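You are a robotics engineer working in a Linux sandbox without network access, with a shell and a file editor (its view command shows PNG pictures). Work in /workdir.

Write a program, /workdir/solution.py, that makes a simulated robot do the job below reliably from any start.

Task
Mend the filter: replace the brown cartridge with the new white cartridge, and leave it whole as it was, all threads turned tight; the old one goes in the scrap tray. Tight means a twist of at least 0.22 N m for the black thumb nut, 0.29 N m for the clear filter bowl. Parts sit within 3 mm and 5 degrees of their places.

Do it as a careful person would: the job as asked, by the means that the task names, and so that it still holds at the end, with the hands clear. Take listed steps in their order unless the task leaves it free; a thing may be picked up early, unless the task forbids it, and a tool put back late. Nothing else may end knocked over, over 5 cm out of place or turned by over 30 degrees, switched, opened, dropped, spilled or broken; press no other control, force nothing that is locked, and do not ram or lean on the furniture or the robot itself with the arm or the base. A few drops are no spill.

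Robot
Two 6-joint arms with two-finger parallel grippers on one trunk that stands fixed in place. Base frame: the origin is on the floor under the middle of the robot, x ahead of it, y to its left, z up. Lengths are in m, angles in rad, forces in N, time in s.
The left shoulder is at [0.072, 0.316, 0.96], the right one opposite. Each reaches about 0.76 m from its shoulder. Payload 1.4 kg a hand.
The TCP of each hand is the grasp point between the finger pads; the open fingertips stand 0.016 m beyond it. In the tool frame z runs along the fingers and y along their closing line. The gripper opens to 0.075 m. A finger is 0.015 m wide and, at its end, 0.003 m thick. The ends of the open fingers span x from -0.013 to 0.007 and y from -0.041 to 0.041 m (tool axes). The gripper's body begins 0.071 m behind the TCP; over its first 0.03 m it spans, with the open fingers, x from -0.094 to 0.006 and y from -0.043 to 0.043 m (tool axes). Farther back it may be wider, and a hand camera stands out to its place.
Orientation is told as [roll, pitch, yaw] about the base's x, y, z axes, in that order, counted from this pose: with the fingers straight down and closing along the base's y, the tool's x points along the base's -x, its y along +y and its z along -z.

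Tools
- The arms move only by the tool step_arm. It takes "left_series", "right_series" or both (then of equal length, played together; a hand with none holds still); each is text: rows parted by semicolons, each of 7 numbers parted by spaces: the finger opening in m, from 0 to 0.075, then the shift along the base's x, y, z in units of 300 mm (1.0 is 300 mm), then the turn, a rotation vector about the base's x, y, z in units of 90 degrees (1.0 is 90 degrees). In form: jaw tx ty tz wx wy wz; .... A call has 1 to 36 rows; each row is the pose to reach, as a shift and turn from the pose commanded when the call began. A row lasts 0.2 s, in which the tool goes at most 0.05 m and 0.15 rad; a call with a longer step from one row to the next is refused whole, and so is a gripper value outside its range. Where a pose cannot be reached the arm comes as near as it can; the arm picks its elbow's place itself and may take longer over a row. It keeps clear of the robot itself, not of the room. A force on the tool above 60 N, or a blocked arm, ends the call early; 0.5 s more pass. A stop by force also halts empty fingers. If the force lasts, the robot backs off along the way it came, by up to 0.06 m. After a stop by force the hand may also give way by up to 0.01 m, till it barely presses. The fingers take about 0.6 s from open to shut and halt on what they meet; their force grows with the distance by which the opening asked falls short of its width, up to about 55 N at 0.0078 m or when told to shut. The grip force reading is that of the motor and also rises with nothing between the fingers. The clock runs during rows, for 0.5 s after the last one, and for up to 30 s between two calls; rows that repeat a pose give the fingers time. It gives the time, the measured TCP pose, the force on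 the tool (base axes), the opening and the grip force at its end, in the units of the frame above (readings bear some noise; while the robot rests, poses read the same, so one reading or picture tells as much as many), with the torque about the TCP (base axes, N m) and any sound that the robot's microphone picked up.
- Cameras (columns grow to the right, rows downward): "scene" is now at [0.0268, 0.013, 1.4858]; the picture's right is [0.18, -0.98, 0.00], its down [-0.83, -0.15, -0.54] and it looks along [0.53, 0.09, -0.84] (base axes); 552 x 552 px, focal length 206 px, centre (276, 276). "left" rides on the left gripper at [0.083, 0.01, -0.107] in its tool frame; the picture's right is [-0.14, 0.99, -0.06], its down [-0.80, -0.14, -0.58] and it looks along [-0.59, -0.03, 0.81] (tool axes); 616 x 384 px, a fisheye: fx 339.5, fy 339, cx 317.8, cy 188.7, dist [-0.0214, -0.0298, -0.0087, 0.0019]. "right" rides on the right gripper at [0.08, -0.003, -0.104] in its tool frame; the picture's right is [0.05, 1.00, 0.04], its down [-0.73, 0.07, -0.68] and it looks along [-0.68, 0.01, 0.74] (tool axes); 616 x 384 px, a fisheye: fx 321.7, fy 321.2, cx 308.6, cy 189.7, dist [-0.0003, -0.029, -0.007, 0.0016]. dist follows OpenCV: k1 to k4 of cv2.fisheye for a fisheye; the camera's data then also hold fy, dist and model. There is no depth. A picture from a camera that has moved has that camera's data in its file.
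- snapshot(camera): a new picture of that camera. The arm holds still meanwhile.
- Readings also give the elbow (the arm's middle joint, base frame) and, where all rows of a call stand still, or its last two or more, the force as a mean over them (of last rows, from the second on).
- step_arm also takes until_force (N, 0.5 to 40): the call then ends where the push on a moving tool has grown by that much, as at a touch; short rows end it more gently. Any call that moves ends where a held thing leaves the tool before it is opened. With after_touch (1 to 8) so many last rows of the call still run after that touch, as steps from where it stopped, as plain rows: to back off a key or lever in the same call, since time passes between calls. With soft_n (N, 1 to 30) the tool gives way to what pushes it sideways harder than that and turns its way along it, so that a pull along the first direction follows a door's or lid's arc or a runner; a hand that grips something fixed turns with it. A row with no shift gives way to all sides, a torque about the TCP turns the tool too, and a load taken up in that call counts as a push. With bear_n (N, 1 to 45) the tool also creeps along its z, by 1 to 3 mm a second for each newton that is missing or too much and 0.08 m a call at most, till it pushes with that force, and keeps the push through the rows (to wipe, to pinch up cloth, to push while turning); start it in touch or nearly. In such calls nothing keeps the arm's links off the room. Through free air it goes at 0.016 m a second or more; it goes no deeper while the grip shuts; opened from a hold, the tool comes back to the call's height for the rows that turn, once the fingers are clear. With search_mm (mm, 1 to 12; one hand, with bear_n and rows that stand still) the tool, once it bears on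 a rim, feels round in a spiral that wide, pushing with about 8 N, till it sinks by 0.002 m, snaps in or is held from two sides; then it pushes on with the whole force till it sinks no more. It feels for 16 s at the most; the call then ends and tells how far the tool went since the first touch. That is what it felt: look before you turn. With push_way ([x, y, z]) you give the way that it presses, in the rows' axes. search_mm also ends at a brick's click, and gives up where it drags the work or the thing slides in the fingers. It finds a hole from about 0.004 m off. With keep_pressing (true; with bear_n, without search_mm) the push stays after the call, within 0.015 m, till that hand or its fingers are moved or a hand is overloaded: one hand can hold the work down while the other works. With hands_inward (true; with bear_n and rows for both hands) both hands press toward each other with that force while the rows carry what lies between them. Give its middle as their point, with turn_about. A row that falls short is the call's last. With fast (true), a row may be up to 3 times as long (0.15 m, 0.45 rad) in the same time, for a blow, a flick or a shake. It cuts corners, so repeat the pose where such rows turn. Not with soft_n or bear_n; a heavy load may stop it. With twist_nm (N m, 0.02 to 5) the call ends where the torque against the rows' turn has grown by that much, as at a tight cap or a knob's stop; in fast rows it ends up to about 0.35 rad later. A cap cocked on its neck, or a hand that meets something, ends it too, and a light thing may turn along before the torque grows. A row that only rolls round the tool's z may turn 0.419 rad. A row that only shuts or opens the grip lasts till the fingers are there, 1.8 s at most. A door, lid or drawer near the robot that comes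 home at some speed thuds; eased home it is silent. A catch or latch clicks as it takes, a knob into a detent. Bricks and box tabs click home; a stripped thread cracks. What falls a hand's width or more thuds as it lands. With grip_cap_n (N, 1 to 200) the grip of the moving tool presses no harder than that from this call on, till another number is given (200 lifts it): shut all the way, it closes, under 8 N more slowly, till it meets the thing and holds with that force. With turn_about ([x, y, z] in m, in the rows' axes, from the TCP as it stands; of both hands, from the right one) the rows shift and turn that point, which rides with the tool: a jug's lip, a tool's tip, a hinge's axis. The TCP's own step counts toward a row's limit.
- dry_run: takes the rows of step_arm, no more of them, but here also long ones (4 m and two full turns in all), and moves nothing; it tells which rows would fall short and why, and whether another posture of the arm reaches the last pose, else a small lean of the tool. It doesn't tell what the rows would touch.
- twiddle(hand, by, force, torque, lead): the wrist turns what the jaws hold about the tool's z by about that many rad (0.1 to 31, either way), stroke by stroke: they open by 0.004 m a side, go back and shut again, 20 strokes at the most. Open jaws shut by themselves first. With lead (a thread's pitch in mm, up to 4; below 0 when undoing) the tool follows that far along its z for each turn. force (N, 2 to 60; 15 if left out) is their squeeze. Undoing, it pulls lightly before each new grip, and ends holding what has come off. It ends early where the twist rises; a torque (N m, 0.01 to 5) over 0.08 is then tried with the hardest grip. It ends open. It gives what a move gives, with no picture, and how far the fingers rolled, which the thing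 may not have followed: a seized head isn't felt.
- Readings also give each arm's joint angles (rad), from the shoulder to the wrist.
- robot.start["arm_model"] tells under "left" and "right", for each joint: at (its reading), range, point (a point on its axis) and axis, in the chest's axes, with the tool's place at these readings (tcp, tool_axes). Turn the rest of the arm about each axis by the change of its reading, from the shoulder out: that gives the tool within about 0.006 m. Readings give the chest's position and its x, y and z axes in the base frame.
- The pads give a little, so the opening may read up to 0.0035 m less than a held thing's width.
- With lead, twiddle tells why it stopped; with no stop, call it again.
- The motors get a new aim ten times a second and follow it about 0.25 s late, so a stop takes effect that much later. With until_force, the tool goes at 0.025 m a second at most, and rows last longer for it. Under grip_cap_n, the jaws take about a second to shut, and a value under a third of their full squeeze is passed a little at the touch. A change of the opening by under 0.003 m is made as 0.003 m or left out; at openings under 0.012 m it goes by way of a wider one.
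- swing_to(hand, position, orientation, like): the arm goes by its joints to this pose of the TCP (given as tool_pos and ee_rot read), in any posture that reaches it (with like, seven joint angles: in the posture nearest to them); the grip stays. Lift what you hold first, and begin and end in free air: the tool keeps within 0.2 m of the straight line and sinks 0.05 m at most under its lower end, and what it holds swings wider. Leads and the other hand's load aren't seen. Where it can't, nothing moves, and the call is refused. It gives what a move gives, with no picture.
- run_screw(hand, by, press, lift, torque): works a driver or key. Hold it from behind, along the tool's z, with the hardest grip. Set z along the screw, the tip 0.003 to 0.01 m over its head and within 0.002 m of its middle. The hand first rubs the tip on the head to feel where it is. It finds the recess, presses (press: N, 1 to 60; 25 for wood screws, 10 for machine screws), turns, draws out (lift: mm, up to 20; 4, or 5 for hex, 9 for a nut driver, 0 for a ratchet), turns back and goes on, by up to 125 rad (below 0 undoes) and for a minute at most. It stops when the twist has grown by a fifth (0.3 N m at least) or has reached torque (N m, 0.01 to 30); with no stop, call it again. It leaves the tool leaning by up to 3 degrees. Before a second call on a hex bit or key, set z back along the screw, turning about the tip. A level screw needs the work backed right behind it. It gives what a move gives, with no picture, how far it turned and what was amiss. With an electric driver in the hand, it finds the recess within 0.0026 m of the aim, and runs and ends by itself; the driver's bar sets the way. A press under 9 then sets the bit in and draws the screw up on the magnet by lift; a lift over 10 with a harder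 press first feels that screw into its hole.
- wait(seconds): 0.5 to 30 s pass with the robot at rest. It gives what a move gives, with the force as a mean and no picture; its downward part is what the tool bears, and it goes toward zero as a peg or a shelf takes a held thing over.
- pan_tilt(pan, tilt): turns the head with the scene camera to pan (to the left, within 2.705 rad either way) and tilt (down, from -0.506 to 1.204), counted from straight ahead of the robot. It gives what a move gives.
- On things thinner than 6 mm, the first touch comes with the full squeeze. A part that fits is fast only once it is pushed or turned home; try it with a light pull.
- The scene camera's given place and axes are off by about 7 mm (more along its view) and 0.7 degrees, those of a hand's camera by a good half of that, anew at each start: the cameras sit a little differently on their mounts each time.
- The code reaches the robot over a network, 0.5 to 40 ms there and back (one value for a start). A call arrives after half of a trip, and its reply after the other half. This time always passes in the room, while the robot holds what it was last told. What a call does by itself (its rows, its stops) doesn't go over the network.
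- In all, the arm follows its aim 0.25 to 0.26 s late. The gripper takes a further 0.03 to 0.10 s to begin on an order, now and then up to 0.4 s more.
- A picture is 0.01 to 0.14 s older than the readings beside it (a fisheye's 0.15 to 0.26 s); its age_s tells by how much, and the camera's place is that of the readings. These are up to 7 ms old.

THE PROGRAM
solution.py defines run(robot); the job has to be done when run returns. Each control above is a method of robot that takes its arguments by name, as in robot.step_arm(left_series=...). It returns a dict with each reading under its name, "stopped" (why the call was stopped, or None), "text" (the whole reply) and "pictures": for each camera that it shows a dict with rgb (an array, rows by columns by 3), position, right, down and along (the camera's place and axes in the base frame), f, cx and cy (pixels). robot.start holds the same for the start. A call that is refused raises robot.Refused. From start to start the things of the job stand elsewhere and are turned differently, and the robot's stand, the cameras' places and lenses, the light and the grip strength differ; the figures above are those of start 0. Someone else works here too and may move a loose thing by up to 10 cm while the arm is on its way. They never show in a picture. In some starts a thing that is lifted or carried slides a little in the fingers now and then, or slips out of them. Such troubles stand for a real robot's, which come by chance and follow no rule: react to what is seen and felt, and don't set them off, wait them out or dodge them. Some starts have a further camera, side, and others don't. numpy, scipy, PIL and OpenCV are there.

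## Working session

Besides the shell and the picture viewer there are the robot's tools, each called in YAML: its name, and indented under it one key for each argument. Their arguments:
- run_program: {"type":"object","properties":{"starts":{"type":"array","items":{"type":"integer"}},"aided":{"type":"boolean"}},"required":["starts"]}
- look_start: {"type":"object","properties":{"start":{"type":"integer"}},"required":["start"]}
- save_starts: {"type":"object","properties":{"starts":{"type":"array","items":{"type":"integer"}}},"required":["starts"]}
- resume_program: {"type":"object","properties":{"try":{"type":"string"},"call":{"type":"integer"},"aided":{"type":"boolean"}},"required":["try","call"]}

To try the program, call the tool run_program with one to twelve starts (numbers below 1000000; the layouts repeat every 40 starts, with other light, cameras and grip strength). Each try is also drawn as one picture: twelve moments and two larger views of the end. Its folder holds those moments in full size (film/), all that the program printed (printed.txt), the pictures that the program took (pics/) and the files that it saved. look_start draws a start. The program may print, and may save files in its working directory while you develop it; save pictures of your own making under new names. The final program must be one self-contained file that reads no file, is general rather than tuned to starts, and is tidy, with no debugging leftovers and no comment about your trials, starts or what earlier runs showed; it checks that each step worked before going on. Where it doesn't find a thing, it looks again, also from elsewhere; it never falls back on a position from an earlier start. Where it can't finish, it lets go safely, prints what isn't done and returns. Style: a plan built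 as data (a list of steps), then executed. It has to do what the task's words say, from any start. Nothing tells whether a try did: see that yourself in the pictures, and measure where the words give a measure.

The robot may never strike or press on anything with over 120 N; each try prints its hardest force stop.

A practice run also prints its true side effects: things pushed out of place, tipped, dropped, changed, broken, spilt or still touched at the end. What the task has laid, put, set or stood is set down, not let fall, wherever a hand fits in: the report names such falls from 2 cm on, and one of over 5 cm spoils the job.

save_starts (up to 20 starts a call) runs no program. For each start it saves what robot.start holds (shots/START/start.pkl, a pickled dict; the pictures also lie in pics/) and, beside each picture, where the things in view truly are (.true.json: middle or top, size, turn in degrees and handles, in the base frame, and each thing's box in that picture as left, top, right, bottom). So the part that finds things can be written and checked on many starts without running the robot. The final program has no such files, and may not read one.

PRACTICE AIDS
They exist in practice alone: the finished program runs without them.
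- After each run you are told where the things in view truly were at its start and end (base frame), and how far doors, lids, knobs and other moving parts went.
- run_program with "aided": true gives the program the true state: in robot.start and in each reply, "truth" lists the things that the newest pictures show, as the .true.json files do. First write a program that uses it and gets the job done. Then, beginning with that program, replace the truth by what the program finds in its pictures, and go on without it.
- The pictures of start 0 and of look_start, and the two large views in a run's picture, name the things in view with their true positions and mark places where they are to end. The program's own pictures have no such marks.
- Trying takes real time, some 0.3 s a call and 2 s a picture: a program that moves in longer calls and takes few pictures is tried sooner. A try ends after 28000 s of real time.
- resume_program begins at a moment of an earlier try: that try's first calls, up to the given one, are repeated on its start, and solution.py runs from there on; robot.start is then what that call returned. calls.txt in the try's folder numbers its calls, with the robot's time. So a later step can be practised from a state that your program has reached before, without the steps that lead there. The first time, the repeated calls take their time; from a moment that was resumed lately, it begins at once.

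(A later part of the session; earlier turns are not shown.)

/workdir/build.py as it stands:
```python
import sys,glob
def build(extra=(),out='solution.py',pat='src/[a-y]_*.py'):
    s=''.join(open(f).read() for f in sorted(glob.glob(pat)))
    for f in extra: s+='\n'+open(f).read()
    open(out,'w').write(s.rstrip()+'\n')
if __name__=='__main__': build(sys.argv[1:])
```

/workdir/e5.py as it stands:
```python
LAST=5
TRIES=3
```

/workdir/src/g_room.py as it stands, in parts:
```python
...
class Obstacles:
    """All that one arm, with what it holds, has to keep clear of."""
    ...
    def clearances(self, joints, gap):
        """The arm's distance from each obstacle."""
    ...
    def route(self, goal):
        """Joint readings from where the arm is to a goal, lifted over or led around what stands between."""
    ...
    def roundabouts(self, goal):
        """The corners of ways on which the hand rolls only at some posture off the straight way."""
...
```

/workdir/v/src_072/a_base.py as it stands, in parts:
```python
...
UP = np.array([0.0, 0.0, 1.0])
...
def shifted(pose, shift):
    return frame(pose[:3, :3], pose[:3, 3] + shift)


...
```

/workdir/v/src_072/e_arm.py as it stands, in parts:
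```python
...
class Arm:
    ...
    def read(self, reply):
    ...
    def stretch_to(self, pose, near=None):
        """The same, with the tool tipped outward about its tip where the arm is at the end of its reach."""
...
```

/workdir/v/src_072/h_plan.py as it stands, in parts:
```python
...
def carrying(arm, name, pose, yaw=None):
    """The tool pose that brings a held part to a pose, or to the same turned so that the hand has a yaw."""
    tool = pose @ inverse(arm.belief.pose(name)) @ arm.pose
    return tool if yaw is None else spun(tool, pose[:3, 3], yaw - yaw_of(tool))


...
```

```bash
cd /workdir && cat src/g_room.py && cat t53.py && cat t55.py
```

```text
# --------------------------------------------------------------------------
# Keeping clear of things
# --------------------------------------------------------------------------

# Spheres (x, y, z, radius) that fill a finger, the rest of a hand, and the parts.
FINGER_SPHERES = np.array([[0.0, 0.002, 0.01, 0.007], [-0.003, 0.004, -0.01, 0.009], [-0.02, 0.004, -0.012, 0.009],
                           *([x, 0.008, -0.032, 0.012] for x in (-0.005, -0.037)),
                           *([x, 0.012, -0.057, 0.015] for x in (-0.008, -0.035, -0.062, -0.09))])
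HAND_SPHERES = np.array([*([x, y, -0.08, 0.019] for x in (-0.01, -0.044, -0.078) for y in (-0.027, 0.0, 0.027)),
                         *([-0.044, 0.0, z, 0.033] for z in (-0.115, -0.145, -0.175)),
                         [0.02, 0.0, -0.124, 0.014], [0.055, 0.0, -0.124, 0.014]])
CAMERA_SPHERE = [[0.0, 0.0, -0.013, 0.021]]
WRIST = np.array([-0.044, 0.0, -0.166])
CARTRIDGE_SPHERES = [[0, 0, 0.016, 0.022], [0, 0, 0.044, 0.023]]
PART_SPHERES = {
    "head": [*([x, y, 0.016, 0.018] for x in (-0.015, 0.015) for y in (-0.02, 0.02)),
             [0, 0, 0.08, 0.008], [0, 0, 0.106, 0.008]],
    "ports": [[side * x, 0, 0.0165, radius] for side in (1, -1) for x, radius in ((0.041, 0.018), (0.057, 0.014))],
    "old": CARTRIDGE_SPHERES,
    "new": CARTRIDGE_SPHERES,
    "nut": [[0, 0, 0.009, 0.015]],
    "bowl": [[0, 0, z, 0.032] for z in (0.022, 0.047, 0.073)],
}
ROOMY = 0.025  # a clearance that needs no thought
LIFTS = (0.0, 0.02, 0.033, 0.055, 0.09, 0.14, 0.22)
STRAIGHT_ELBOW = 0.38
PARKED = np.array([0.0, -0.7, 1.7, 0.57, 1.57, 0.0])  # high up, out of the scene camera's view of the table


def placed_spheres(pose, spheres):
    spheres = np.reshape(spheres, (-1, 4))
    return np.c_[apply(pose, spheres[:, :3]), spheres[:, 3]]


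def part_spheres(belief, name):
    return placed_spheres(belief.pose(name), PART_SPHERES[name])


def arm_spheres(arm, joints, gap, held=()):
    """Those of the hand, then two for the wrist and six each for the forearm and the upper arm."""
    _, points, axes = arm.chain.links(joints)
    tool = arm.belief.tool(arm.side, None, joints)
    fingers = [(FINGER_SPHERES + [0, gap / 2, 0, 0]) * [1, side, 1, 1] for side in (1, -1)]
    hand = np.vstack([*fingers, HAND_SPHERES, placed_spheres(arm.belief.mounts[arm.side], CAMERA_SPHERE), *held])
    wrist = apply(tool, WRIST)
    elbow = points[2] + 0.05 * np.cross(unit(points[3] - points[2]), axes[2])
    outward = unit(axes[4] * (axes[4] @ (points[4] - points[5])))
    links = [(wrist + 0.055 * outward, wrist + 0.085 * outward, 2), (points[3], elbow, 6), (points[2], points[1], 6)]
    return np.vstack([placed_spheres(tool, hand)] + [np.linspace([*a, 0.04], [*b, 0.04], n) for a, b, n in links])


def bulk(arm):
    return arm_spheres(arm, arm.joints, arm.gap)


def gap_between(spheres, others):
    return (norm(spheres[:, None, :3] - others[:, :3]) - spheres[:, 3:] - others[:, 3]).min()


def cover(picture, spheres):
    """Mark in a picture what some spheres hide."""
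    spheres = placed_spheres(inverse(picture.pose), spheres)
    around = np.vstack([EYE, -EYE, unit(np.mgrid[-1:2:2, -1:2:2, -1:2:2].reshape(3, -1).T)])
    for *centre, radius in spheres[spheres[:, 2] > 2 * spheres[:, 3]]:
        pixels = picture.pixels(centre + around * (radius + 0.03 * centre[2]))
        cv2.fillConvexPoly(picture.covered, cv2.convexHull(pixels.astype(np.int32)), 1)


class Obstacles:
    """All that one arm, with what it holds, has to keep clear of."""

    def __init__(self, rig, arm, ignore=()):
        belief, other = rig.belief, rig.other(arm)
        self.arm, self.bench, self.table = arm, rig.bench, belief.table
        self.bodies = [] if other in ignore else [bulk(other)]
        self.held = []
        for name in (name for name in SHAPES if name not in ignore):
            if name in belief.borne_by(arm.side):
                self.held.append(placed_spheres(inverse(arm.pose), part_spheres(belief, name)))
            else:
                self.bodies.append(part_spheres(belief, name))

    def clearances(self, joints, gap):
        """The arm's distance from each obstacle."""
        spheres, upper_arm = np.split(arm_spheres(self.arm, joints, gap, self.held), [-6])
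        x, y, z, radius = spheres.T
        height = z - self.table
        blocks = [(-1, height),
                  (look_up(self.bench.from_tray, spheres) - 0.01, height - TRAY_RIM),
                  (look_up(self.bench.from_mat, spheres), height - MAT_TOP),
                  (look_up(self.bench.from_leaflet, spheres) + 0.25 * height - 0.01, height - LEAFLET_HEIGHT),
                  (look_up(self.bench.from_walls, spheres), -1),
                  (np.maximum(x - PLATE[0], np.abs(y) - PLATE[1]) - 0.024, z - PLATE[2] - 0.023)]
        return np.array([(np.maximum(beside, above) - radius).min() for beside, above in blocks]
                        + [gap_between(spheres, body) for body in self.bodies] + [gap_between(spheres[:-8], upper_arm)])

    def strain(self, poses, gap):
        """How near some tool poses come to the joints' limits and to obstacles; 1 and more is too near."""
        worst, joints = 0.0, None
        for pose in poses:
            joints = self.arm.solve(pose, joints)
            if joints is None:
                return np.inf
            spare = np.r_[joints - self.arm.chain.low, self.arm.chain.high - joints, joints[2] - STRAIGHT_ELBOW]
            nearness = np.r_[1.2 - spare / 0.25, 1 - self.clearances(joints, gap)[1:] / ROOMY,
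                             [0.9 - norm(joints - posture) for posture in self.arm.shunned]]
            worst = max(worst, norm(np.maximum(nearness, 0)) + 0.02 * joints[5] ** 2)
        return worst

    def route(self, goal):
        """Joint readings from where the arm is to a goal, lifted over or led around what stands between."""
        arm, stride = self.arm, 0.07 if self.held else 0.12
        needed = np.minimum(ROOMY, np.minimum(*(self.clearances(end, arm.spread) for end in (arm.joints, goal))))
        least, best = np.inf, None
        for ways, bearable in ((self.detours(goal), 0.01), (self.roundabouts(goal), ROOMY - 0.005)):
            for corners in ways:
                path = [joints for a, b in zip(corners, corners[1:])
                        for joints in np.linspace(a, b, int(np.ceil(np.abs(b - a).max() / stride)) + 1)[1:]] or [goal]
                lack = max((needed - self.clearances(joints, arm.spread)).max() for joints in path)
                if lack < least:
                    least, best = lack, path
                if least < 0.003:
                    break
            if least < bearable:
                return best
        raise Trouble(f"the {arm.side} arm finds no free way")

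    def heights(self, goal):
        """The tool's least heights at both ends of a way; a part goes across higher than what it was lifted off."""
        heights = np.array([self.arm.chain.forward(end)[2, 3] for end in (self.arm.joints, goal)])
        return np.maximum(heights, heights[0] + 0.006) if self.held else heights

    def detours(self, goal):
        """The corners of ever higher ways, on which the arm's base turns all along, only last or only first."""
        ends, lowest = (self.arm.joints, goal), self.heights(goal).min()
        for lift in LIFTS:
            first, last = (self.raised(end, lowest + lift) for end in ends)
            for by_way_of in (first, np.r_[first[0], last[1:]], np.r_[last[0], first[1:]]):
                yield [ends[0], first, by_way_of, last, goal]

    def roundabouts(self, goal):
        """The corners of ways on which the hand rolls only at some posture off the straight way."""
        chain, ends, chance = self.arm.chain, (self.arm.joints, goal), np.random.default_rng(len(self.arm.shunned))
        for spread in np.linspace(0.1, 0.5, 200):
            first, last = map(self.raised, ends, self.heights(goal) + chance.choice(LIFTS, 2))
            aside = (first + last) / 2 + chance.normal(0, spread, 6) * [1, 1, 1, 1, 0.3, 0]
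            if aside[2] > STRAIGHT_ELBOW and np.all((aside > chain.low + 0.1) & (aside < chain.high - 0.1)):
                yield [ends[0], first, np.r_[aside[:5], first[5]], np.r_[aside[:5], last[5]], last, goal]

    def raised(self, joints, height):
        """The posture lifted to a height, with the tool tipped outward as far as it has to be."""
        pose, _, axes = self.arm.chain.links(joints)
        for pitch in np.arange(0, 1.2, 0.15) if height > pose[2, 3] else ():
            higher = self.arm.chain.solve(frame(turn(-pitch * axes[1]) @ pose[:3, :3], [*pose[:2, 3], height]), joints)
            if higher is not None and higher[2] > STRAIGHT_ELBOW:
                return higher
        return joints


def travel(rig, arm, pose):
    """Take a tool to a pose by a way that is clear, and come to rest."""
    arm.learn(rig.follow(arm, Obstacles(rig, arm).route(arm.stretch_to(pose)), rest=3))


def is_parked(arm):
    return np.abs(arm.joints - PARKED).max() < 0.1


def park(rig, arm):
    if not is_parked(arm):
        rig.follow(arm, Obstacles(rig, arm).route(PARKED))


from st import *
import glob,sys
np.set_printoptions(precision=3,suppress=True,linewidth=170)
def setj(arm,j,gap):
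    arm.joints=arm.aim=j;arm.gap=gap;arm.belief.moved(arm.side,Posture(j,arm.sense,gap))
out=[]
for f in sorted(glob.glob('runs/06[37]*/s4.pkl')+glob.glob('runs/07*/s4.pkl')+glob.glob('runs/04[37]*/s4.pkl')):
    rig=state(f);b=rig.belief;arm=rig.left
    yaw=free_sweep(rig)[1]
    setj(arm,arm.stretch_to(grip_pose(b.point('bowl',GRIPS['bowl'].height),yaw)),0.055);arm.jaw=0
    b.hang('bowl','left')
    setj(arm,arm.stretch_to(shifted(arm.pose,UP*(lift_needed(rig,'bowl',b.point('bowl'))-.002)),arm.joints),0.055)
    spot=choose_parking(rig,arm,'bowl') if '073' not in f else np.r_[.43,.34,b.table]
    goal=frame(EYE,spot);yaw=choose_yaw(rig,arm,'bowl',goal)
    path=[arm.joints]+Obstacles(rig,arm).route(arm.stretch_to(carrying(arm,'bowl',shifted(goal,UP*.018),yaw)))
    rel=inverse(arm.pose)@b.pose('bowl');ring=np.array([.027*level(a) for a in np.arange(0,6.28,.1)]);m=1
    for p,q in zip(path,path[1:]):
        for j in np.linspace(p,q,6):
            r=apply(b.tool('left',None,j)@rel,ring)-b.point('nut',length('nut'))
            over=norm(r[:,:2])<.016
            if over.any(): m=min(m,r[over,2].min())
    out.append((round(m*1000),f[5:-7].replace('_start','/'),len(path)))
print(sorted(out))
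exec(open('t53.py').read().split('out=[]')[0])
rig=state('runs/063_start155/s4.pkl');b=rig.belief;arm=rig.left
yaw=free_sweep(rig)[1]
setj(arm,arm.stretch_to(grip_pose(b.point('bowl',GRIPS['bowl'].height),yaw)),0.055);arm.jaw=0
b.hang('bowl','left')
setj(arm,arm.stretch_to(shifted(arm.pose,UP*(lift_needed(rig,'bowl',b.point('bowl'))-.002)),arm.joints),0.055)
spot=choose_parking(rig,arm,'bowl');goal=frame(EYE,spot);y2=choose_yaw(rig,arm,'bowl',goal)
g=arm.stretch_to(carrying(arm,'bowl',shifted(goal,UP*.018),y2));O=Obstacles(rig,arm)
print(b.point('head'),spot,yaw,y2,arm.joints,g,list(SHAPES));print(O.clearances(arm.joints,.055));print(O.clearances(g,.055))
needed=np.minimum(ROOMY,np.minimum(O.clearances(arm.joints,.055),O.clearances(g,.055)))
for c in O.detours(g):
    L=[np.array([needed-O.clearances(j,.055) for j in np.linspace(p,q,15)]).max(0) for p,q in zip(c,c[1:])]
    print([(int(l.max()*1000),int(l.argmax())) for l in L],end=' ')
```

```bash
cd /workdir && diff -r v/src_072 src; wc -l src/*.py
```

```text
diff -r v/src_072/g_room.py src/g_room.py
127a128,132
>     def heights(self, goal):
>         """The tool's least heights at both ends of a way; a part goes across higher than what it was lifted off."""
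>         heights = np.array([self.arm.chain.forward(end)[2, 3] for end in (self.arm.joints, goal)])
>         return np.maximum(heights, heights[0] + 0.006) if self.held else heights
> 
130c135
<         ends = self.arm.joints, goal
---
>         ends, lowest = (self.arm.joints, goal), self.heights(goal).min()
132,133c137
<             floor = min(self.arm.chain.forward(end)[2, 3] for end in ends) + lift
<             first, last = (self.raised(end, floor) for end in ends)
---
>             first, last = (self.raised(end, lowest + lift) for end in ends)
141c145
<             first, last = (self.raised(end, chain.forward(end)[2, 3] + chance.choice(LIFTS)) for end in ends)
---
>             first, last = map(self.raised, ends, self.heights(goal) + chance.choice(LIFTS, 2))
diff -r v/src_072/i_look.py src/i_look.py
178c178
<     """How much greyer the table looks through the bowl's glass than beside it."""
---
>     """How much greyer the table looks through the bowl's glass than on the woodier side of it."""
181,186c181,186
<     aside = unit(np.cross(axis[-1] - axis[0], axis))
<     inner, outer = (np.vstack([axis + aside * radius, axis - aside * radius]) for radius in (0.021, 0.035))
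<     clear = cast({"bowl": pose}, unit(inner))[1] == NOTHING
<     inner, outer = picture.pixels(inner[None]), picture.pixels(outer[None])
<     clear = clear & picture.shows(outer) & (sample(picture.covered, inner) + sample(picture.covered, outer) == 0)
<     return np.mean(clear * np.clip((sample(picture.tone, inner) - sample(picture.tone, outer)) @ BLUENESS, -0.15, 0.15))
---
>     lines = axis + np.multiply.outer([-0.021, 0.021, -0.035, 0.035], unit(np.cross(axis[-1] - axis[0], axis)))
>     pixels = picture.pixels(lines)
>     clear = picture.shows(pixels) & (sample(picture.covered, pixels) == 0)
>     clear[:2] &= [cast({"bowl": pose}, unit(line))[1] == NOTHING for line in lines[:2]]
>     greyness = np.ma.array(sample(picture.tone, pixels) @ BLUENESS, mask=~clear)
>     return np.clip((greyness[:2].min(0) - greyness[2:].min(0)).filled(0), -0.15, 0.15).mean()
   218 src/a_base.py
   155 src/b_model.py
   184 src/c_belief.py
   147 src/d_sight.py
   206 src/e_arm.py
   200 src/f_bench.py
   173 src/g_room.py
   277 src/h_plan.py
   255 src/i_look.py
   290 src/j_carry.py
   199 src/k_screw.py
   237 src/l_steps.py
    48 src/m_run.py
     7 src/z_run.py
  2596 total
```

```bash
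cd /workdir && python - <<'E'
s=open('t53.py').read()
s=s.replace("    path=[arm.joints]+Obstacles(rig,arm).route(arm.stretch_to(carrying(arm,'bowl',shifted(goal,UP*.018),yaw)))\n",
"    try: path=[arm.joints]+Obstacles(rig,arm).route(arm.stretch_to(carrying(arm,'bowl',shifted(goal,UP*.018),yaw)))\n    except Trouble as e:\n        print('FAIL',f,e,spot,yaw);continue\n")
open('t53.py','w').write(s)
E
cat st.py; python build.py devlib.py trace.py e5.py; time OMP_NUM_THREADS=1 python t53.py
```

```text
from dev import *
import dev
class Fake:
    class Refused(Exception): pass
def state(f):
    n,d,A,g,st,step,b=pickle.load(open(f,'rb'));robot=Fake();robot.start=st;rig=Rig(robot)
    d['postures']={k:Posture(*v) for k,v in d['postures'].items()};vars(rig.belief).update(d);vars(rig).update(g)
    for a,v in zip((rig.left,rig.right),A): vars(a).update(v)
    if b: rig.bench=Bench.__new__(Bench);vars(rig.bench).update({k:(v.astype('float32') if getattr(v,'dtype',0)==np.float16 else v) for k,v in b.items()})
    return rig
FAIL runs/063_start161/s4.pkl the left arm finds no free way [0.524 0.376 0.734] -0.7376141329300021
[(14, '047/125', 12), (15, '043/64', 15), (15, '047/122', 33), (15, '063/150', 43), (15, '067/162', 38), (16, '043/104', 15), (16, '043/111', 18), (16, '043/116', 51), (16, '043/118', 22), (16, '047/117', 43), (16, '063/151', 15), (16, '063/156', 51), (16, '063/157', 43), (16, '063/158', 19), (16, '070/154', 42), (16, '071/154', 42), (17, '043/114', 38), (17, '043/117', 13), (17, '043/61', 19), (17, '043/67', 26), (17, '047/120', 34), (17, '047/121', 17), (17, '047/124', 17), (17, '063/152', 18), (17, '063/153', 39), (17, '063/154', 42), (17, '063/160', 34), (17, '067/164', 17), (17, '070/172', 17), (18, '043/115', 25), (18, '043/41', 26), (18, '063/159', 16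), (18, '067/166', 18), (18, '070/159', 17), (19, '047/123', 55), (19, '067/163', 55), (19, '073/189', 24), (20, '043/119', 22), (38, '047/115', 48), (102, '063/155', 54)]
real	0m42.908s
user	0m42.700s
sys	0m0.092s
```

```bash
cd /workdir && cat src/h_plan.py
```

```text
# --------------------------------------------------------------------------
# Choosing grips and places
# --------------------------------------------------------------------------

# height: of the TCP over the part's foot; beyond: how far past the TCP the fingers hold it
Grip = namedtuple("Grip", "height width opening force beyond", defaults=(0.0,))
GRIPS = {
    "head": Grip(0.105, 0.0548, OPEN, 40),
    "bowl": Grip(0.078, 0.0548, 0.072, 35),
    "nut": Grip(0.02, 0.0266, 0.044, 35, 0.011),
    "old": Grip(0.048, 0.0378, 0.062, 20),
    "new": Grip(0.046, 0.0378, 0.062, 20),
}
# length: from tight to free; squeeze: of the fingers while the part only has to run; torque: to tighten it with
Thread = namedtuple("Thread", "pitch length squeeze torque")
THREADS = {"nut": Thread(0.00125, 0.0078, 20, 0.52), "bowl": Thread(0.003, 0.009, 12, 0.65)}
GRIP_LINE = np.array([-0.003, 0.0, 0.0])  # the middle of the pads, from the TCP
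SEATS = {"bowl": 0.0334, "nut": 0.1027, "old": 0.0446, "new": 0.0446}  # over the head's foot
PORT_OPENING = 0.036
LEANS = np.radians([30, 35, 40, 45, 50])  # of the hand that holds the port; the more it leans, the farther it reaches
FAR = 0.6  # from an arm's base; farther out, its hand has to be pitched too much for fine work
ROD_TIP = 0.1137
NUT_TOP = 0.118
STEEPEST = (-0.58, 0.8)  # how far a hand near the table can pitch either way
YAWS = np.linspace(-1.8, 1.8, 13)  # of a hand, from its arm's bearing


def grip_for(belief, name):
    """The whole filter is taken by its bowl, or by its nut while the bowl is off."""
    if name == "head" and belief.parents["bowl"] != "head":
        return GRIPS["nut"]._replace(height=SEATS["nut"] + GRIPS["nut"].height)
    return GRIPS[name]


def grip_pose(point, yaw, pitch=0.0):
    axes = pointing(yaw, pitch)
    return frame(axes, point - axes @ GRIP_LINE)


def backed(pose, distance):
    return shifted(pose, -distance * pose[:3, 2])


def hand_on(belief, name, pose, yaw, pitch=0.0):
    """The grip on a part that has a pose, with the fingertips clear of the table."""
    grip = grip_for(belief, name)
    point = apply(pose, UP * (grip.height - grip.beyond) * belief.size)
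    point[2] = max(point[2], belief.table + 0.0185 + 0.005 * abs(pitch) - grip.beyond)
    return backed(grip_pose(point, yaw, pitch), grip.beyond)


def lies(pose):
    return abs(pose[2, 2]) < 0.7


def resting(belief, name, rotation, spot):
    """The pose of a part that is turned any way and touches the ground under its middle."""
    rise, radius = abs(rotation[2, 2]), max(solid.radius for solid in SHAPES[name])
    height = length(name) / 2 * rise + radius * norm(rotation[:2, 2])
    return frame(rotation, spot + (UP * height - rotation[:, 2] * length(name) / 2) * belief.size)


def stretch(arm, points):
    return norm(points[..., :2] - arm.chain.base[:2])


def bearing(arm, point):
    return heading(point[:2] - arm.chain.base[:2])


def slant_side(rig, head):
    """The side of the ports on which the right arm stands: 1 for their right, -1 for their left."""
    return np.sign(wrapped(bearing(rig.right, head[:3, 3]) - heading(head[:3, 0])))


def port_pose(rig, head, lean=LEANS[0]):
    """The grip on the port along the head's x, leaning away so that the other hand can turn above it."""
    port = head[:3, 0]
    slant = turn(port * lean * slant_side(rig, head)) @ UP
    axes = np.array([-port, np.cross(slant, port), -slant]).T @ turn([0, np.radians(20), 0])
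    return frame(axes, apply(head, np.array([0.06, 0, 0.0165]) * rig.belief.size) - axes @ [-0.002, 0, 0.009])


def sweep(rig, head):
    """The yaws between which the left hand can turn over the head while the right one holds it."""
    middle = wrapped(heading(head[:3, 0]) + 1.78 * slant_side(rig, head))
    return middle - 0.9, min(middle + 0.9, bearing(rig.left, head[:3, 3]) + 1.8)


def easiest(choices, strain, what, drawback):
    """The choice with the least of both drawback and strain; the latter takes long to reckon."""
    drawbacks = [drawback(choice) for choice in choices] if callable(drawback) else drawback
    least, best = 3.0, None
    for index in np.argsort(drawbacks, kind="stable"):
        if drawbacks[index] < least and (cost := np.hypot(drawbacks[index], strain(choices[index]))) < least:
            least, best = cost, choices[index]
    if best is None:
        raise Trouble(f"there is no room for {what}")
    return best


def short_of(wanted, values):
    return np.maximum(0.0, 1 - values / wanted)


def free_spots(rig, arm, margin):
    """Places on the bare table that a hand may reach from above."""
    spots = GRID[::3, ::3].reshape(-1, 2)
    spots = spots[(rig.bench.bare(spots) > margin) & (np.abs(stretch(arm, spots) - 0.37) < 0.14)]
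    return np.c_[spots, np.full(len(spots), rig.belief.table)]


def holder_points(rig, head):
    """Points along the right arm when it holds the head."""
    tips, camera, wrist = apply(port_pose(rig, head), [[0, 0, 0], rig.belief.mounts["right"][:3, 3], WRIST])
    return [tips, camera, *np.linspace(wrist, rig.right.chain.base, 7)]


def parking_drawbacks(rig, spots, head, others):
    """How ill some places suit a loose part: it is to stand near the head, but clear of it and of other points."""
    def distance(points):
        return norm(spots[:, None, :2] - np.array(points)[:, :2]).min(1)

    ports = apply(head, np.linspace([-0.05, 0, 0], [0.05, 0, 0], 5))
    return norm(np.stack([1.5 * short_of(0.15, look_up(rig.bench.from_edges, spots)),
                          1.5 * short_of(0.07, rig.bench.bare(spots)),
                          4 * short_of(0.1, look_up(rig.bench.from_walls, spots)),
                          3 * short_of(0.12, distance([head[:3, 3], *others])),
                          25 * short_of(0.072, distance([*ports, *others])),
                          np.maximum(0, stretch(rig.left, spots) - 0.48) / 0.04,
                          1.2 * np.maximum(0, unit(head[:3, 3] - spots) @ level(bearing(rig.right, head[:3, 3]))),
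                          3 * norm(spots - head[:3, 3])], -1))


def choose_station(rig):
    """Where and how to stand the head so that both hands can work on it, with room for its parts beside it."""
    left, right = (Obstacles(rig, arm, [rig.other(arm), *SHAPES]) for arm in (rig.left, rig.right))
    bench, now, spots = rig.bench, rig.belief.point("head"), free_spots(rig, rig.left, 0.045)

    def drawback(head):
        spot, holder = head[:3, 3], holder_points(rig, head)
        for_nut = spots[parking_drawbacks(rig, spots, head, holder).argmin()]
        return norm(np.r_[2 * short_of(0.11, look_up(bench.from_edges, spot)),
                          short_of(0.1, bench.bare(spot)),
                          4 * short_of(0.05, bench.bare(apply(head, [[-0.06, 0, 0], [0.06, 0, 0]])).min()),
                          3 * short_of(1.8, np.ptp(sweep(rig, head))),
                          max(0, stretch(rig.right, spot) - 0.6) / 0.1,
                          1.5 * max(0, parking_drawbacks(rig, spots, head, [*holder, for_nut]).min() - 0.6),
                          2 * norm(spot - now)])

    def strain(head):
        spot, hold, (first, last) = head[:3, 3], port_pose(rig, head), sweep(rig, head)
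        turning = [grip_pose(spot + UP * 0.135, yaw) for yaw in np.linspace(first, last - 0.2, 5)]
        crept = shifted(hold, 0.012 * level(bearing(rig.right, spot)))
        return np.hypot(right.strain([hold, crept, backed(hold, 0.06)], PORT_OPENING),
                        left.strain(turning + [grip_pose(spot + UP * 0.21, last - 0.2)], OPEN))

    heads = [frame(turn(UP * (bearing(rig.right, spot) + lag)), spot)
             for spot in spots[stretch(rig.right, spots) < 0.71] for lag in (-2.05, -1.8, 1.8, 2.05)]
    return easiest(heads, strain, "working on the filter", drawback)


def parking_spots(rig, arm, name):
    """Places for a loose part, and their drawbacks; the bowl leaves the best one to the nut."""
    belief = rig.belief
    head, spots = belief.pose("head"), free_spots(rig, arm, 0.04)
    others = [belief.middle(other) for other, parent in belief.parents.items() if parent == "table" and other != name]
    if name in THREADS:
        others += holder_points(rig, head)
    if name == "bowl" and belief.parents["nut"] == "head":
        others.append(choose_parking(rig, arm, "nut"))
    return spots, parking_drawbacks(rig, spots, head, others)


def choose_parking(rig, arm, name):
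    belief, obstacles = rig.belief, Obstacles(rig, arm, [name])
    spots, drawbacks = parking_spots(rig, arm, name)

    def strain(spot):
        hands = [hand_on(belief, name, frame(EYE, spot), bearing(arm, spot) + yaw) for yaw in YAWS[2::4]]
        return min(obstacles.strain([hand, backed(hand, 0.06)], GRIPS[name].opening) for hand in hands)

    return easiest(spots, strain, f"setting the {TITLES[name]} down", drawbacks)


def turnings(arm, pose):
    """The hand's yaws, each with a first and a last pitch, that give a fallen part a quarter turn towards upright."""
    if lies(pose):
        return [(heading(pose[:3, 2]), *STEEPEST), (heading(-pose[:3, 2]), *STEEPEST[::-1])]
    return [(bearing(arm, pose[:3, 3]) + yaw, *pitches) for yaw in YAWS[::2] for pitches in (STEEPEST, STEEPEST[::-1])]


def turning_strain(obstacles, name, pose, turning):
    hand = hand_on(obstacles.arm.belief, name, pose, *turning[:2])
    return obstacles.strain([hand, backed(hand, 0.05)], GRIPS[name].opening)


def choose_bed(rig, arm, name, rotation):
    """A pose in which to lay a held part that is tipped to a rotation, with room to go on turning it from there."""
    obstacles = Obstacles(rig, arm, [name])
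    spots, drawbacks = (values[::3] for values in parking_spots(rig, arm, name))
    rotations = [turn(UP * angle) @ rotation for angle in np.arange(16) * np.pi / 8]

    def strain(bed):
        hand = carrying(arm, name, bed)
        laying = obstacles.strain([hand, backed(hand, 0.05), shifted(hand, UP * 0.025)], GRIPS[name].opening)
        if bed[2, 2] > UPRIGHT or laying == np.inf:
            return laying
        return np.hypot(laying, 2 * min(turning_strain(obstacles, name, bed, way) for way in turnings(arm, bed)))

    beds = [resting(rig.belief, name, each, spot) for spot in spots for each in rotations]
    return easiest(beds, strain, f"laying the {TITLES[name]} down", np.repeat(0.7 * drawbacks, len(rotations)))


def over_head(belief, name, foot):
    return name != "head" and norm((foot - belief.point("head"))[:2]) < 0.02


def lift_needed(rig, name, foot):
    """How far a part with its foot at a point has to rise before it can go sideways."""
    if over_head(rig.belief, name, foot):
        return rig.belief.point("head", NUT_TOP if name == "bowl" else ROD_TIP)[2] + 0.012 - foot[2]
    return TRAY_RIM + 0.014 if look_up(rig.bench.from_tray, foot) < 0.02 else 0.018


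def fit_for_work(name, pitch):
    """Whether a part can be fitted on the head by a hand that is pitched so against it."""
    return -0.12 < pitch < (0.12 if name in THREADS else 1.1)


def choose_grip(rig, arm, name, goal):
    """The yaw and pitch at which to take a part so that it can be brought to a goal as well."""
    belief, grip = rig.belief, grip_for(rig.belief, name)
    ends = [belief.pose(name), goal]

    @lru_cache(None)
    def strain_at(end, yaw, pitch):
        foot = ends[end][:3, 3]
        whole = "head" if over_head(belief, name, foot) else name
        hand = hand_on(belief, name, ends[end], bearing(arm, foot) + yaw, pitch)
        poses = [hand, backed(hand, 0.05), shifted(hand, UP * lift_needed(rig, name, foot))]
        return Obstacles(rig, arm, [name, whole, *belief.borne_by(whole)]).strain(poses, grip.opening)

    def strain(choice):
        yaw, pitch = choice
        start, end = (heading(pose[:3, 0]) - bearing(arm, pose[:3, 3]) for pose in ends)
        later = [yaw + wrapped(end - start)] if name == "head" else YAWS
        return np.hypot(strain_at(0, yaw, pitch), min(2.0, *(strain_at(1, each, pitch) for each in later)))

    choices = [(yaw, pitch) for yaw in YAWS for pitch in 0.15 * np.arange(-3, 7)]
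    drawbacks = [1.5 * max(pitch, 0) + 0.9 * (not fit_for_work(name, pitch)) for _, pitch in choices]
    yaw, pitch = easiest(choices, strain, f"taking the {TITLES[name]}", drawbacks)
    return bearing(arm, belief.point(name)) + yaw, pitch


def carrying(arm, name, pose, yaw=None):
    """The tool pose that brings a held part to a pose, or to the same turned so that the hand has a yaw."""
    tool = pose @ inverse(arm.belief.pose(name)) @ arm.pose
    return tool if yaw is None else spun(tool, pose[:3, 3], yaw - yaw_of(tool))


def choose_yaw(rig, arm, name, goal):
    """The hand's yaw for bringing a held part to a goal; only for the head is it not free."""
    belief, foot = rig.belief, goal[:3, 3]
    if name == "head":
        return None
    obstacles = Obstacles(rig, arm, ["head", *belief.borne_by("head")] if over_head(belief, name, foot) else [])

    def strain(yaw):
        hand = carrying(arm, name, goal, yaw)
        return obstacles.strain([shifted(hand, UP * (lift_needed(rig, name, foot) + 0.01)), backed(hand, 0.05)],
                                GRIPS[name].opening)

    yaws = bearing(arm, foot) + YAWS
    return easiest(yaws, strain, f"placing the {TITLES[name]}", 0.1 * np.abs(yaws - yaw_of(arm.pose)))
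```

```bash
cd /workdir && sed -i 's/063_start155/063_start161/' t55.py && cat >> t55.py <<'E'
print()
R=[]
for c in O.roundabouts(g):
    L=[np.array([needed-O.clearances(j,.055) for j in np.linspace(p,q,15)]).max(0) for p,q in zip(c,c[1:])]
    R.append((int(max(l.max() for l in L)*1000),[(int(l.max()*1000),int(l.argmax())) for l in L]))
print(len(R));print(*sorted(R)[:6],sep='\n')
E
OMP_NUM_THREADS=1 python t55.py
```

```text
[0.413 0.061 0.734] [0.524 0.376 0.734] 1.2049617614861423 -0.7376141329300021 [0.527 0.574 1.233 1.251 1.556 1.77 ] [-0.069  0.995  0.931  1.126  1.555 -0.774] ['head', 'ports', 'old', 'new', 'nut', 'bowl']
[ 0.116  0.091  0.131  0.223  0.08   0.174  0.029  0.002  0.088  0.005  0.226 -0.009  0.192]
[0.008 0.067 0.204 0.03  0.027 0.175 0.305 0.249 0.248 0.241 0.411 0.245 0.195]
[(0, 7), (-4, 6), (24, 4), (24, 4)] [(0, 7), (-3, 6), (24, 4), (24, 4)] [(0, 7), (35, 4), (35, 4), (24, 4)] [(0, 7), (-8, 6), (24, 4), (24, 4)] [(0, 7), (-8, 6), (24, 4), (24, 4)] [(0, 7), (35, 4), (35, 4), (24, 4)] [(0, 7), (-13, 6), (22, 4), (22, 4)] [(0, 7), (-13, 6), (22, 4), (22, 4)] [(0, 7), (35, 4), (35, 4), (22, 4)] [(0, 7), (-25, 6), (35, 4), (35, 4)] [(0, 7), (-24, 6), (35, 4), (35, 4)] [(0, 7), (35, 4), (35, 4), (35, 4)] [(0, 7), (-37, 4), (32, 4), (32, 4)] [(0, 7), (-37, 4), (32, 4), (32, 4)] [(0, 7), (35, 4), (37, 4), (32, 4)] [(0, 7), (-28, 4), (36, 4), (36, 4)] [(0, 7), (-28, 4), (36, 4), (36, 4)] [(0, 7), (37, 4), (37, 4), (36, 4)] [(0, 7), (-22, 4), (36, 4), (37, 4)] [(0, 7), (-22, 4), (36, 4), (37, 4)] [(0, 7), (37, 4), (37, 4), (37, 4)] 
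126
(22, [(0, 7), (-8, 4), (-8, 4), (22, 4), (22, 4)])
(22, [(0, 7), (4, 1), (4, 1), (22, 4), (22, 4)])
(22, [(0, 7), (4, 4), (4, 4), (22, 4), (22, 4)])
(22, [(0, 7), (5, 4), (5, 4), (22, 4), (22, 4)])
(22, [(0, 7), (16, 4), (16, 4), (22, 4), (22, 4)])
(23, [(0, 7), (0, 4), (0, 4), (23, 4), (22, 4)])
```

```bash
cd /workdir && cat src/j_carry.py
```

```text
# --------------------------------------------------------------------------
# Picking up and setting down
# --------------------------------------------------------------------------

FILTER_WEIGHT = 7.0


def holds(arm, name):
    width = grip_for(arm.belief, name).width * arm.belief.size
    return abs(arm.gap - width) < 0.004 and arm.jaw < arm.gap - 0.0005


def holds_port(rig):
    return rig.right.jaw == 0 and not rig.right.part and 0.02 < rig.right.gap / rig.belief.size < 0.028


def close_on(rig, arm, name):
    belief = rig.belief
    if name == "head" and not belief.has_home:
        belief.mark_home()
    rig.lost.add(name)  # till the fingers have it
    rig.set_jaw(arm, 0.0, GRIPS[name].force)
    if not holds(arm, name):
        raise Trouble(f"the {TITLES[name]} is not between the fingers")
    rig.lost.discard(name)
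    belief.hang(name, arm.side)
    belief.loosen(name, GRIPPED)
    arm.burden = PULL * FILTER_WEIGHT * (name == "head")


def note_standing(belief, name, floor):
    belief.hang(name, "table")
    belief.reset(name, [floor, 0, 0], [0.002 * (name != "head"), 0, 0], [2, 3, 4])
    belief.loosen(name, NUDGED)


def check_grip(rig, arm, name, *others):
    """See how a part sits in the fingers by now, and make up for how far it has sunk."""
    belief, before = rig.belief, rig.belief.point(name)
    if not holds(arm, name):
        raise Trouble(f"the {TITLES[name]} has slipped out")
    belief.loosen(name, SLID / 10)
    check(rig, arm, name, *others)
    foot = belief.point(name)
    sunk, floor = before[2] - foot[2], rig.bench.floor(foot)
    if sunk > 0.018 and foot[2] < belief.table + floor + 0.005:
        note_standing(belief, name, floor)
        raise Trouble(f"the {TITLES[name]} has slid down through the fingers")
    if sunk > 0.006:
        rig.reach(arm, shifted(arm.pose, UP * sunk), stride=0.012)


def straddle(rig, arm, name, yaw, pitch=0.0):
    """Bring the open fingers around a part."""
    belief = rig.belief
    whole = "head" if belief.parents[name] == "head" else name
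    look = check if belief.upright(name) else missing  # a fallen part may show only its end

    def seen_grip():
        look(rig, arm, whole)
        hand = hand_on(belief, name, belief.pose(name), yaw, pitch)
        if norm(offset(planned, hand)[:3]) > 0.015:
            rig.lost.add(whole)
            raise Trouble(f"the {TITLES[whole]} has moved")
        return hand

    planned = hand_on(belief, name, belief.pose(name), yaw, pitch)
    arm.jaw = max(arm.jaw, GRIPS[name].opening)
    travel(rig, arm, backed(planned, 0.05))
    hand, arm.jaw = seen_grip(), GRIPS[name].opening
    if norm(offset(planned, hand)[:3]) > 0.004:
        rig.reach(arm, backed(hand, 0.045))
        hand = seen_grip()
    rig.reach(arm, hand, 0.002, 0.015)
    hand = seen_grip()
    if norm(offset(arm.pose, hand)[:3]) > 0.002:
        rig.reach(arm, hand, 0.0015)


def lift(rig, arm, name):
    belief, foot = rig.belief, rig.belief.point(name)
    pose, height = arm.pose, lift_needed(rig, name, foot)
    if over_head(belief, name, foot):
        pose = carrying(arm, name, frame(EYE, [*belief.point("head")[:2], foot[2]]), yaw_of(pose))
    if height > 0.003:
        rig.reach(arm, shifted(pose, UP * height), 0.0025, 0.012)


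def take(rig, arm, name, goal):
    """Have a part in the hand and free of what it sat on, in a grip that will do at the goal."""
    if arm.part != name:
        straddle(rig, arm, name, *choose_grip(rig, arm, name, goal))
        close_on(rig, arm, name)
    lift(rig, arm, name)
    check_grip(rig, arm, name)


def bring_over(rig, arm, name, goal, spare=0.0):
    """Carry a part to where it can be lowered to its goal, and tell the hand's yaw."""
    yaw, height = choose_yaw(rig, arm, name, goal), lift_needed(rig, name, goal[:3, 3]) + spare
    travel(rig, arm, carrying(arm, name, shifted(goal, UP * height), yaw))
    return yaw


def lower(rig, arm, name, goal, yaw):
    """Lower a part towards its goal till something bears it, and tell how far over the goal that is."""
    while arm.burden.any():
        arm.burden = np.maximum(arm.burden - 3 * PULL, 0)
        rig.glide(arm, carrying(arm, name, goal, yaw), 0.004)
    for depth in (0.005, 0.01, 0.015, 0.02, 0.025):
        rig.glide(arm, carrying(arm, name, shifted(goal, -UP * depth), yaw), 0.006, rest=2)
        height = rig.belief.point(name)[2] - goal[2, 3]
        if height + depth > 0.003:
            return height
    raise Trouble(f"nothing bears the {TITLES[name]}")


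def release(rig, arm, opening):
    """Open the fingers and draw them back from whatever is between them."""
    arm.burden = NO_LOAD
    rig.relax(arm)
    spheres = placed_spheres(inverse(arm.pose), np.vstack([part_spheres(rig.belief, name) for name in SHAPES]))
    depths = [0.7 * radius - z for x, y, z, radius in spheres if abs(x + 0.02) < 0.04 and abs(y) < 0.03 and z > -0.06]
    clear = backed(arm.pose, 0.03 + max([0.02, *depths]))
    rig.set_jaw(arm, opening)
    rig.glide(arm, clear, 0.015, rest=3)


def set_down(rig, arm, name, goal, yaw):
    """Stand a part that hovers over its goal on it."""
    belief = rig.belief
    check_grip(rig, arm, name)
    rig.reach(arm, carrying(arm, name, shifted(goal, UP * 0.008), yaw), stride=0.015)
    if lower(rig, arm, name, goal, yaw) > 0.007:
        belief.loosen(name, 2 * SLID)
        check(rig, arm, name)
    if belief.point(name)[2] - goal[2, 3] > 0.007:
        rig.bench.bar(goal[:3, 3])
        raise Trouble(f"something lies where the {TITLES[name]} is to stand")
    note_standing(belief, name, goal[2, 3] - belief.table)
    release(rig, arm, GRIPS[name].opening)
    check(rig, arm, name)


def slide(arm):
    """How far the held part is from where the fingers were to take it."""
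    return norm(arm.belief.point(arm.part, grip_for(arm.belief, arm.part).height) - apply(arm.pose, GRIP_LINE))


def shift_part(rig, arm, name, goal):
    """Stand a part on the table at a goal, or right where it is if it hangs by the fingertips."""
    take(rig, arm, name, goal)
    belief, foot = rig.belief, rig.belief.point(name)
    if slide(arm) > 0.018 and rig.bench.bare(foot) > 0.03 and not over_head(belief, name, foot):
        goal = frame(turn(UP * heading(belief.pose(name)[:3, 0])), foot)
    goal = shifted(goal, UP * (belief.table - goal[2, 3]))
    set_down(rig, arm, name, goal, bring_over(rig, arm, name, goal))


def take_for_fitting(rig, arm, name, goal):
    """Take a part that is to go on the head; if it sits ill in the hand, set it down and take it anew."""
    take(rig, arm, name, goal)
    if slide(arm) > 0.2 * GRIPS[name].width or not fit_for_work(name, rig.belief.get(name)[4]):
        shift_part(rig, arm, name, frame(EYE, choose_parking(rig, arm, name)))
        take(rig, arm, name, goal)


def lose(rig, name):
    """Note that a part has left the hand, and is to be sought under it."""
    belief = rig.belief
    belief.put(name, "table", [*belief.middle(name)[:2], 0, 0, 0, heading(belief.pose(name)[:3, 0])], ROUGHLY)
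    rig.lost.add(name)


def lay_down(rig, arm, tip=0.0):
    """Lay what a hand holds on the bare table by feel, pitched by an angle about the fingers' closing line."""
    belief, name = rig.belief, arm.part
    lift(rig, arm, name)
    rotation = turn(-tip * arm.pose[:3, 1]) @ belief.pose(name)[:3, :3]
    if name == "head":
        bed = resting(belief, name, rotation, rig.station[:3, 3])
    else:
        bed = choose_bed(rig, arm, name, rotation)
    travel(rig, arm, carrying(arm, name, shifted(bed, UP * 0.025)))
    lower(rig, arm, name, bed, None)
    lose(rig, name)
    release(rig, arm, GRIPS[name].opening)


def tip_filter_up(rig, arm):
    """Raise a toppled filter's bowl about the head's rim; the heavy filter swivels in a light grip."""
    belief, head = rig.belief, rig.belief.pose("head")
    obstacles = Obstacles(rig, arm, ["head", *belief.borne_by("head")])
    ways = [(heading(end * head[:3, 2]), pitch) for end in (1, -1) for pitch in 0.2 * np.arange(-3, 5)]
    straddle(rig, arm, "head", *easiest(ways, lambda way: turning_strain(obstacles, "head", head, way),
                                        "standing the filter up", lambda way: abs(way[1])))
    along, foot = belief.pose("head")[:3, 2:].T
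    axis = unit(np.cross(along, UP))
    lever = apply(arm.pose, GRIP_LINE) - foot - SHAPES["head"][0].radius * np.cross(along, axis)
    poses = [shifted(arm.pose, turn(axis * angle) @ lever - lever) for angle in np.linspace(0, np.arccos(along[2]), 25)]
    rig.set_jaw(arm, 0.0, 6)
    belief.put("head", "table", [*poses[-1][:2, 3], 0, 0, 0, belief.get("head")[5]], ROUGHLY)
    rig.lost.add("head")
    rig.follow(arm, arm.path(poses), rest=3)
    release(rig, arm, OPEN)


def turn_up(rig, arm, name, reluctance):
    """Give a fallen part a quarter turn towards upright, or else, reluctantly, bring it to where that can be done."""
    pose, obstacles = rig.belief.pose(name), Obstacles(rig, arm, [name])
    ways = turnings(arm, pose)
    ways += [(yaw, pitch, pitch) for yaw, _, _ in ways for pitch in (-0.5, -0.25, 0.0, 0.4, 0.8, 1.0)]
    yaw, first, last = easiest(ways, lambda way: turning_strain(obstacles, name, pose, way),
                               f"standing the {TITLES[name]} up", lambda way: reluctance * (way[1] == way[2]))
    straddle(rig, arm, name, yaw, first)
    close_on(rig, arm, name)
    lay_down(rig, arm, last - first)


def let_go_of_head(rig):
    if holds_port(rig):
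        release(rig, rig.right, PORT_OPENING)
        rig.belief.loosen("head", NUDGED)
        check(rig, rig.right, "head")
        rig.glide(rig.right, backed(rig.right.pose, 0.03))


def make_room(rig, arm):
    """Get the other arm out of an arm's way."""
    let_go_of_head(rig)
    if not arm.part and gap_between(bulk(rig.left), bulk(rig.right)) < 0.1:
        park(rig, arm)
    park(rig, rig.other(arm))


def recover(rig, arm, name):
    """Find a part if it is lost, and stand it up if it has fallen over."""
    belief = rig.belief
    if name != "head" and (name in rig.lost or not belief.upright(name)):
        make_room(rig, arm)
    for count in range(6):
        if arm.part == name and (name in rig.lost or not belief.upright(name)):
            lay_down(rig, arm)
        if name in rig.lost:
            find(rig, arm, name)
        if belief.upright(name):
            return
        if name == "head":
            tip_filter_up(rig, arm)
        else:
            turn_up(rig, arm, name, 1.0 + 0.3 * count)
    raise Trouble(f"the {TITLES[name]} does not stay upright")


def retrieve(rig, name):
    """The same for the left hand's parts, which the right hand passes back if they have strayed too far."""
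    belief, left, right = rig.belief, rig.left, rig.right

    def astray():
        far = stretch(left, belief.point(name)) > max(FAR - 0.04, stretch(right, belief.point(name)))
        return right.part == name or (far and belief.parents[name] == "table")

    if name in rig.lost and left.part != name and not astray():
        make_room(rig, left)
        find(rig, left, name)
    if astray():
        rig.lost |= {name} - {right.part}
        make_room(rig, right)
        recover(rig, right, name)
        if astray():
            shift_part(rig, right, name, frame(EYE, choose_parking(rig, right, name)))
        park(rig, right)
    recover(rig, left, name)


def on_head(belief, height):
    return frame(EYE, belief.point("head", height))


def centre_over_head(rig, arm, name, height, yaw, within):
    """Hold a part at a height on the head's axis, as both hands' cameras see it."""
    belief = rig.belief
    for slack in (0.0003, 0.0006, 0.0009, 0.0011, 0.0013):
        rig.reach(arm, carrying(arm, name, on_head(belief, height), yaw), within, 0.012)
        check_from_both_sides(rig, arm, name, "head")
        if norm((belief.point(name) - belief.point("head"))[:2]) < within + slack:
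            return
    raise Trouble(f"the {TITLES[name]} does not come over the middle of the head")
```

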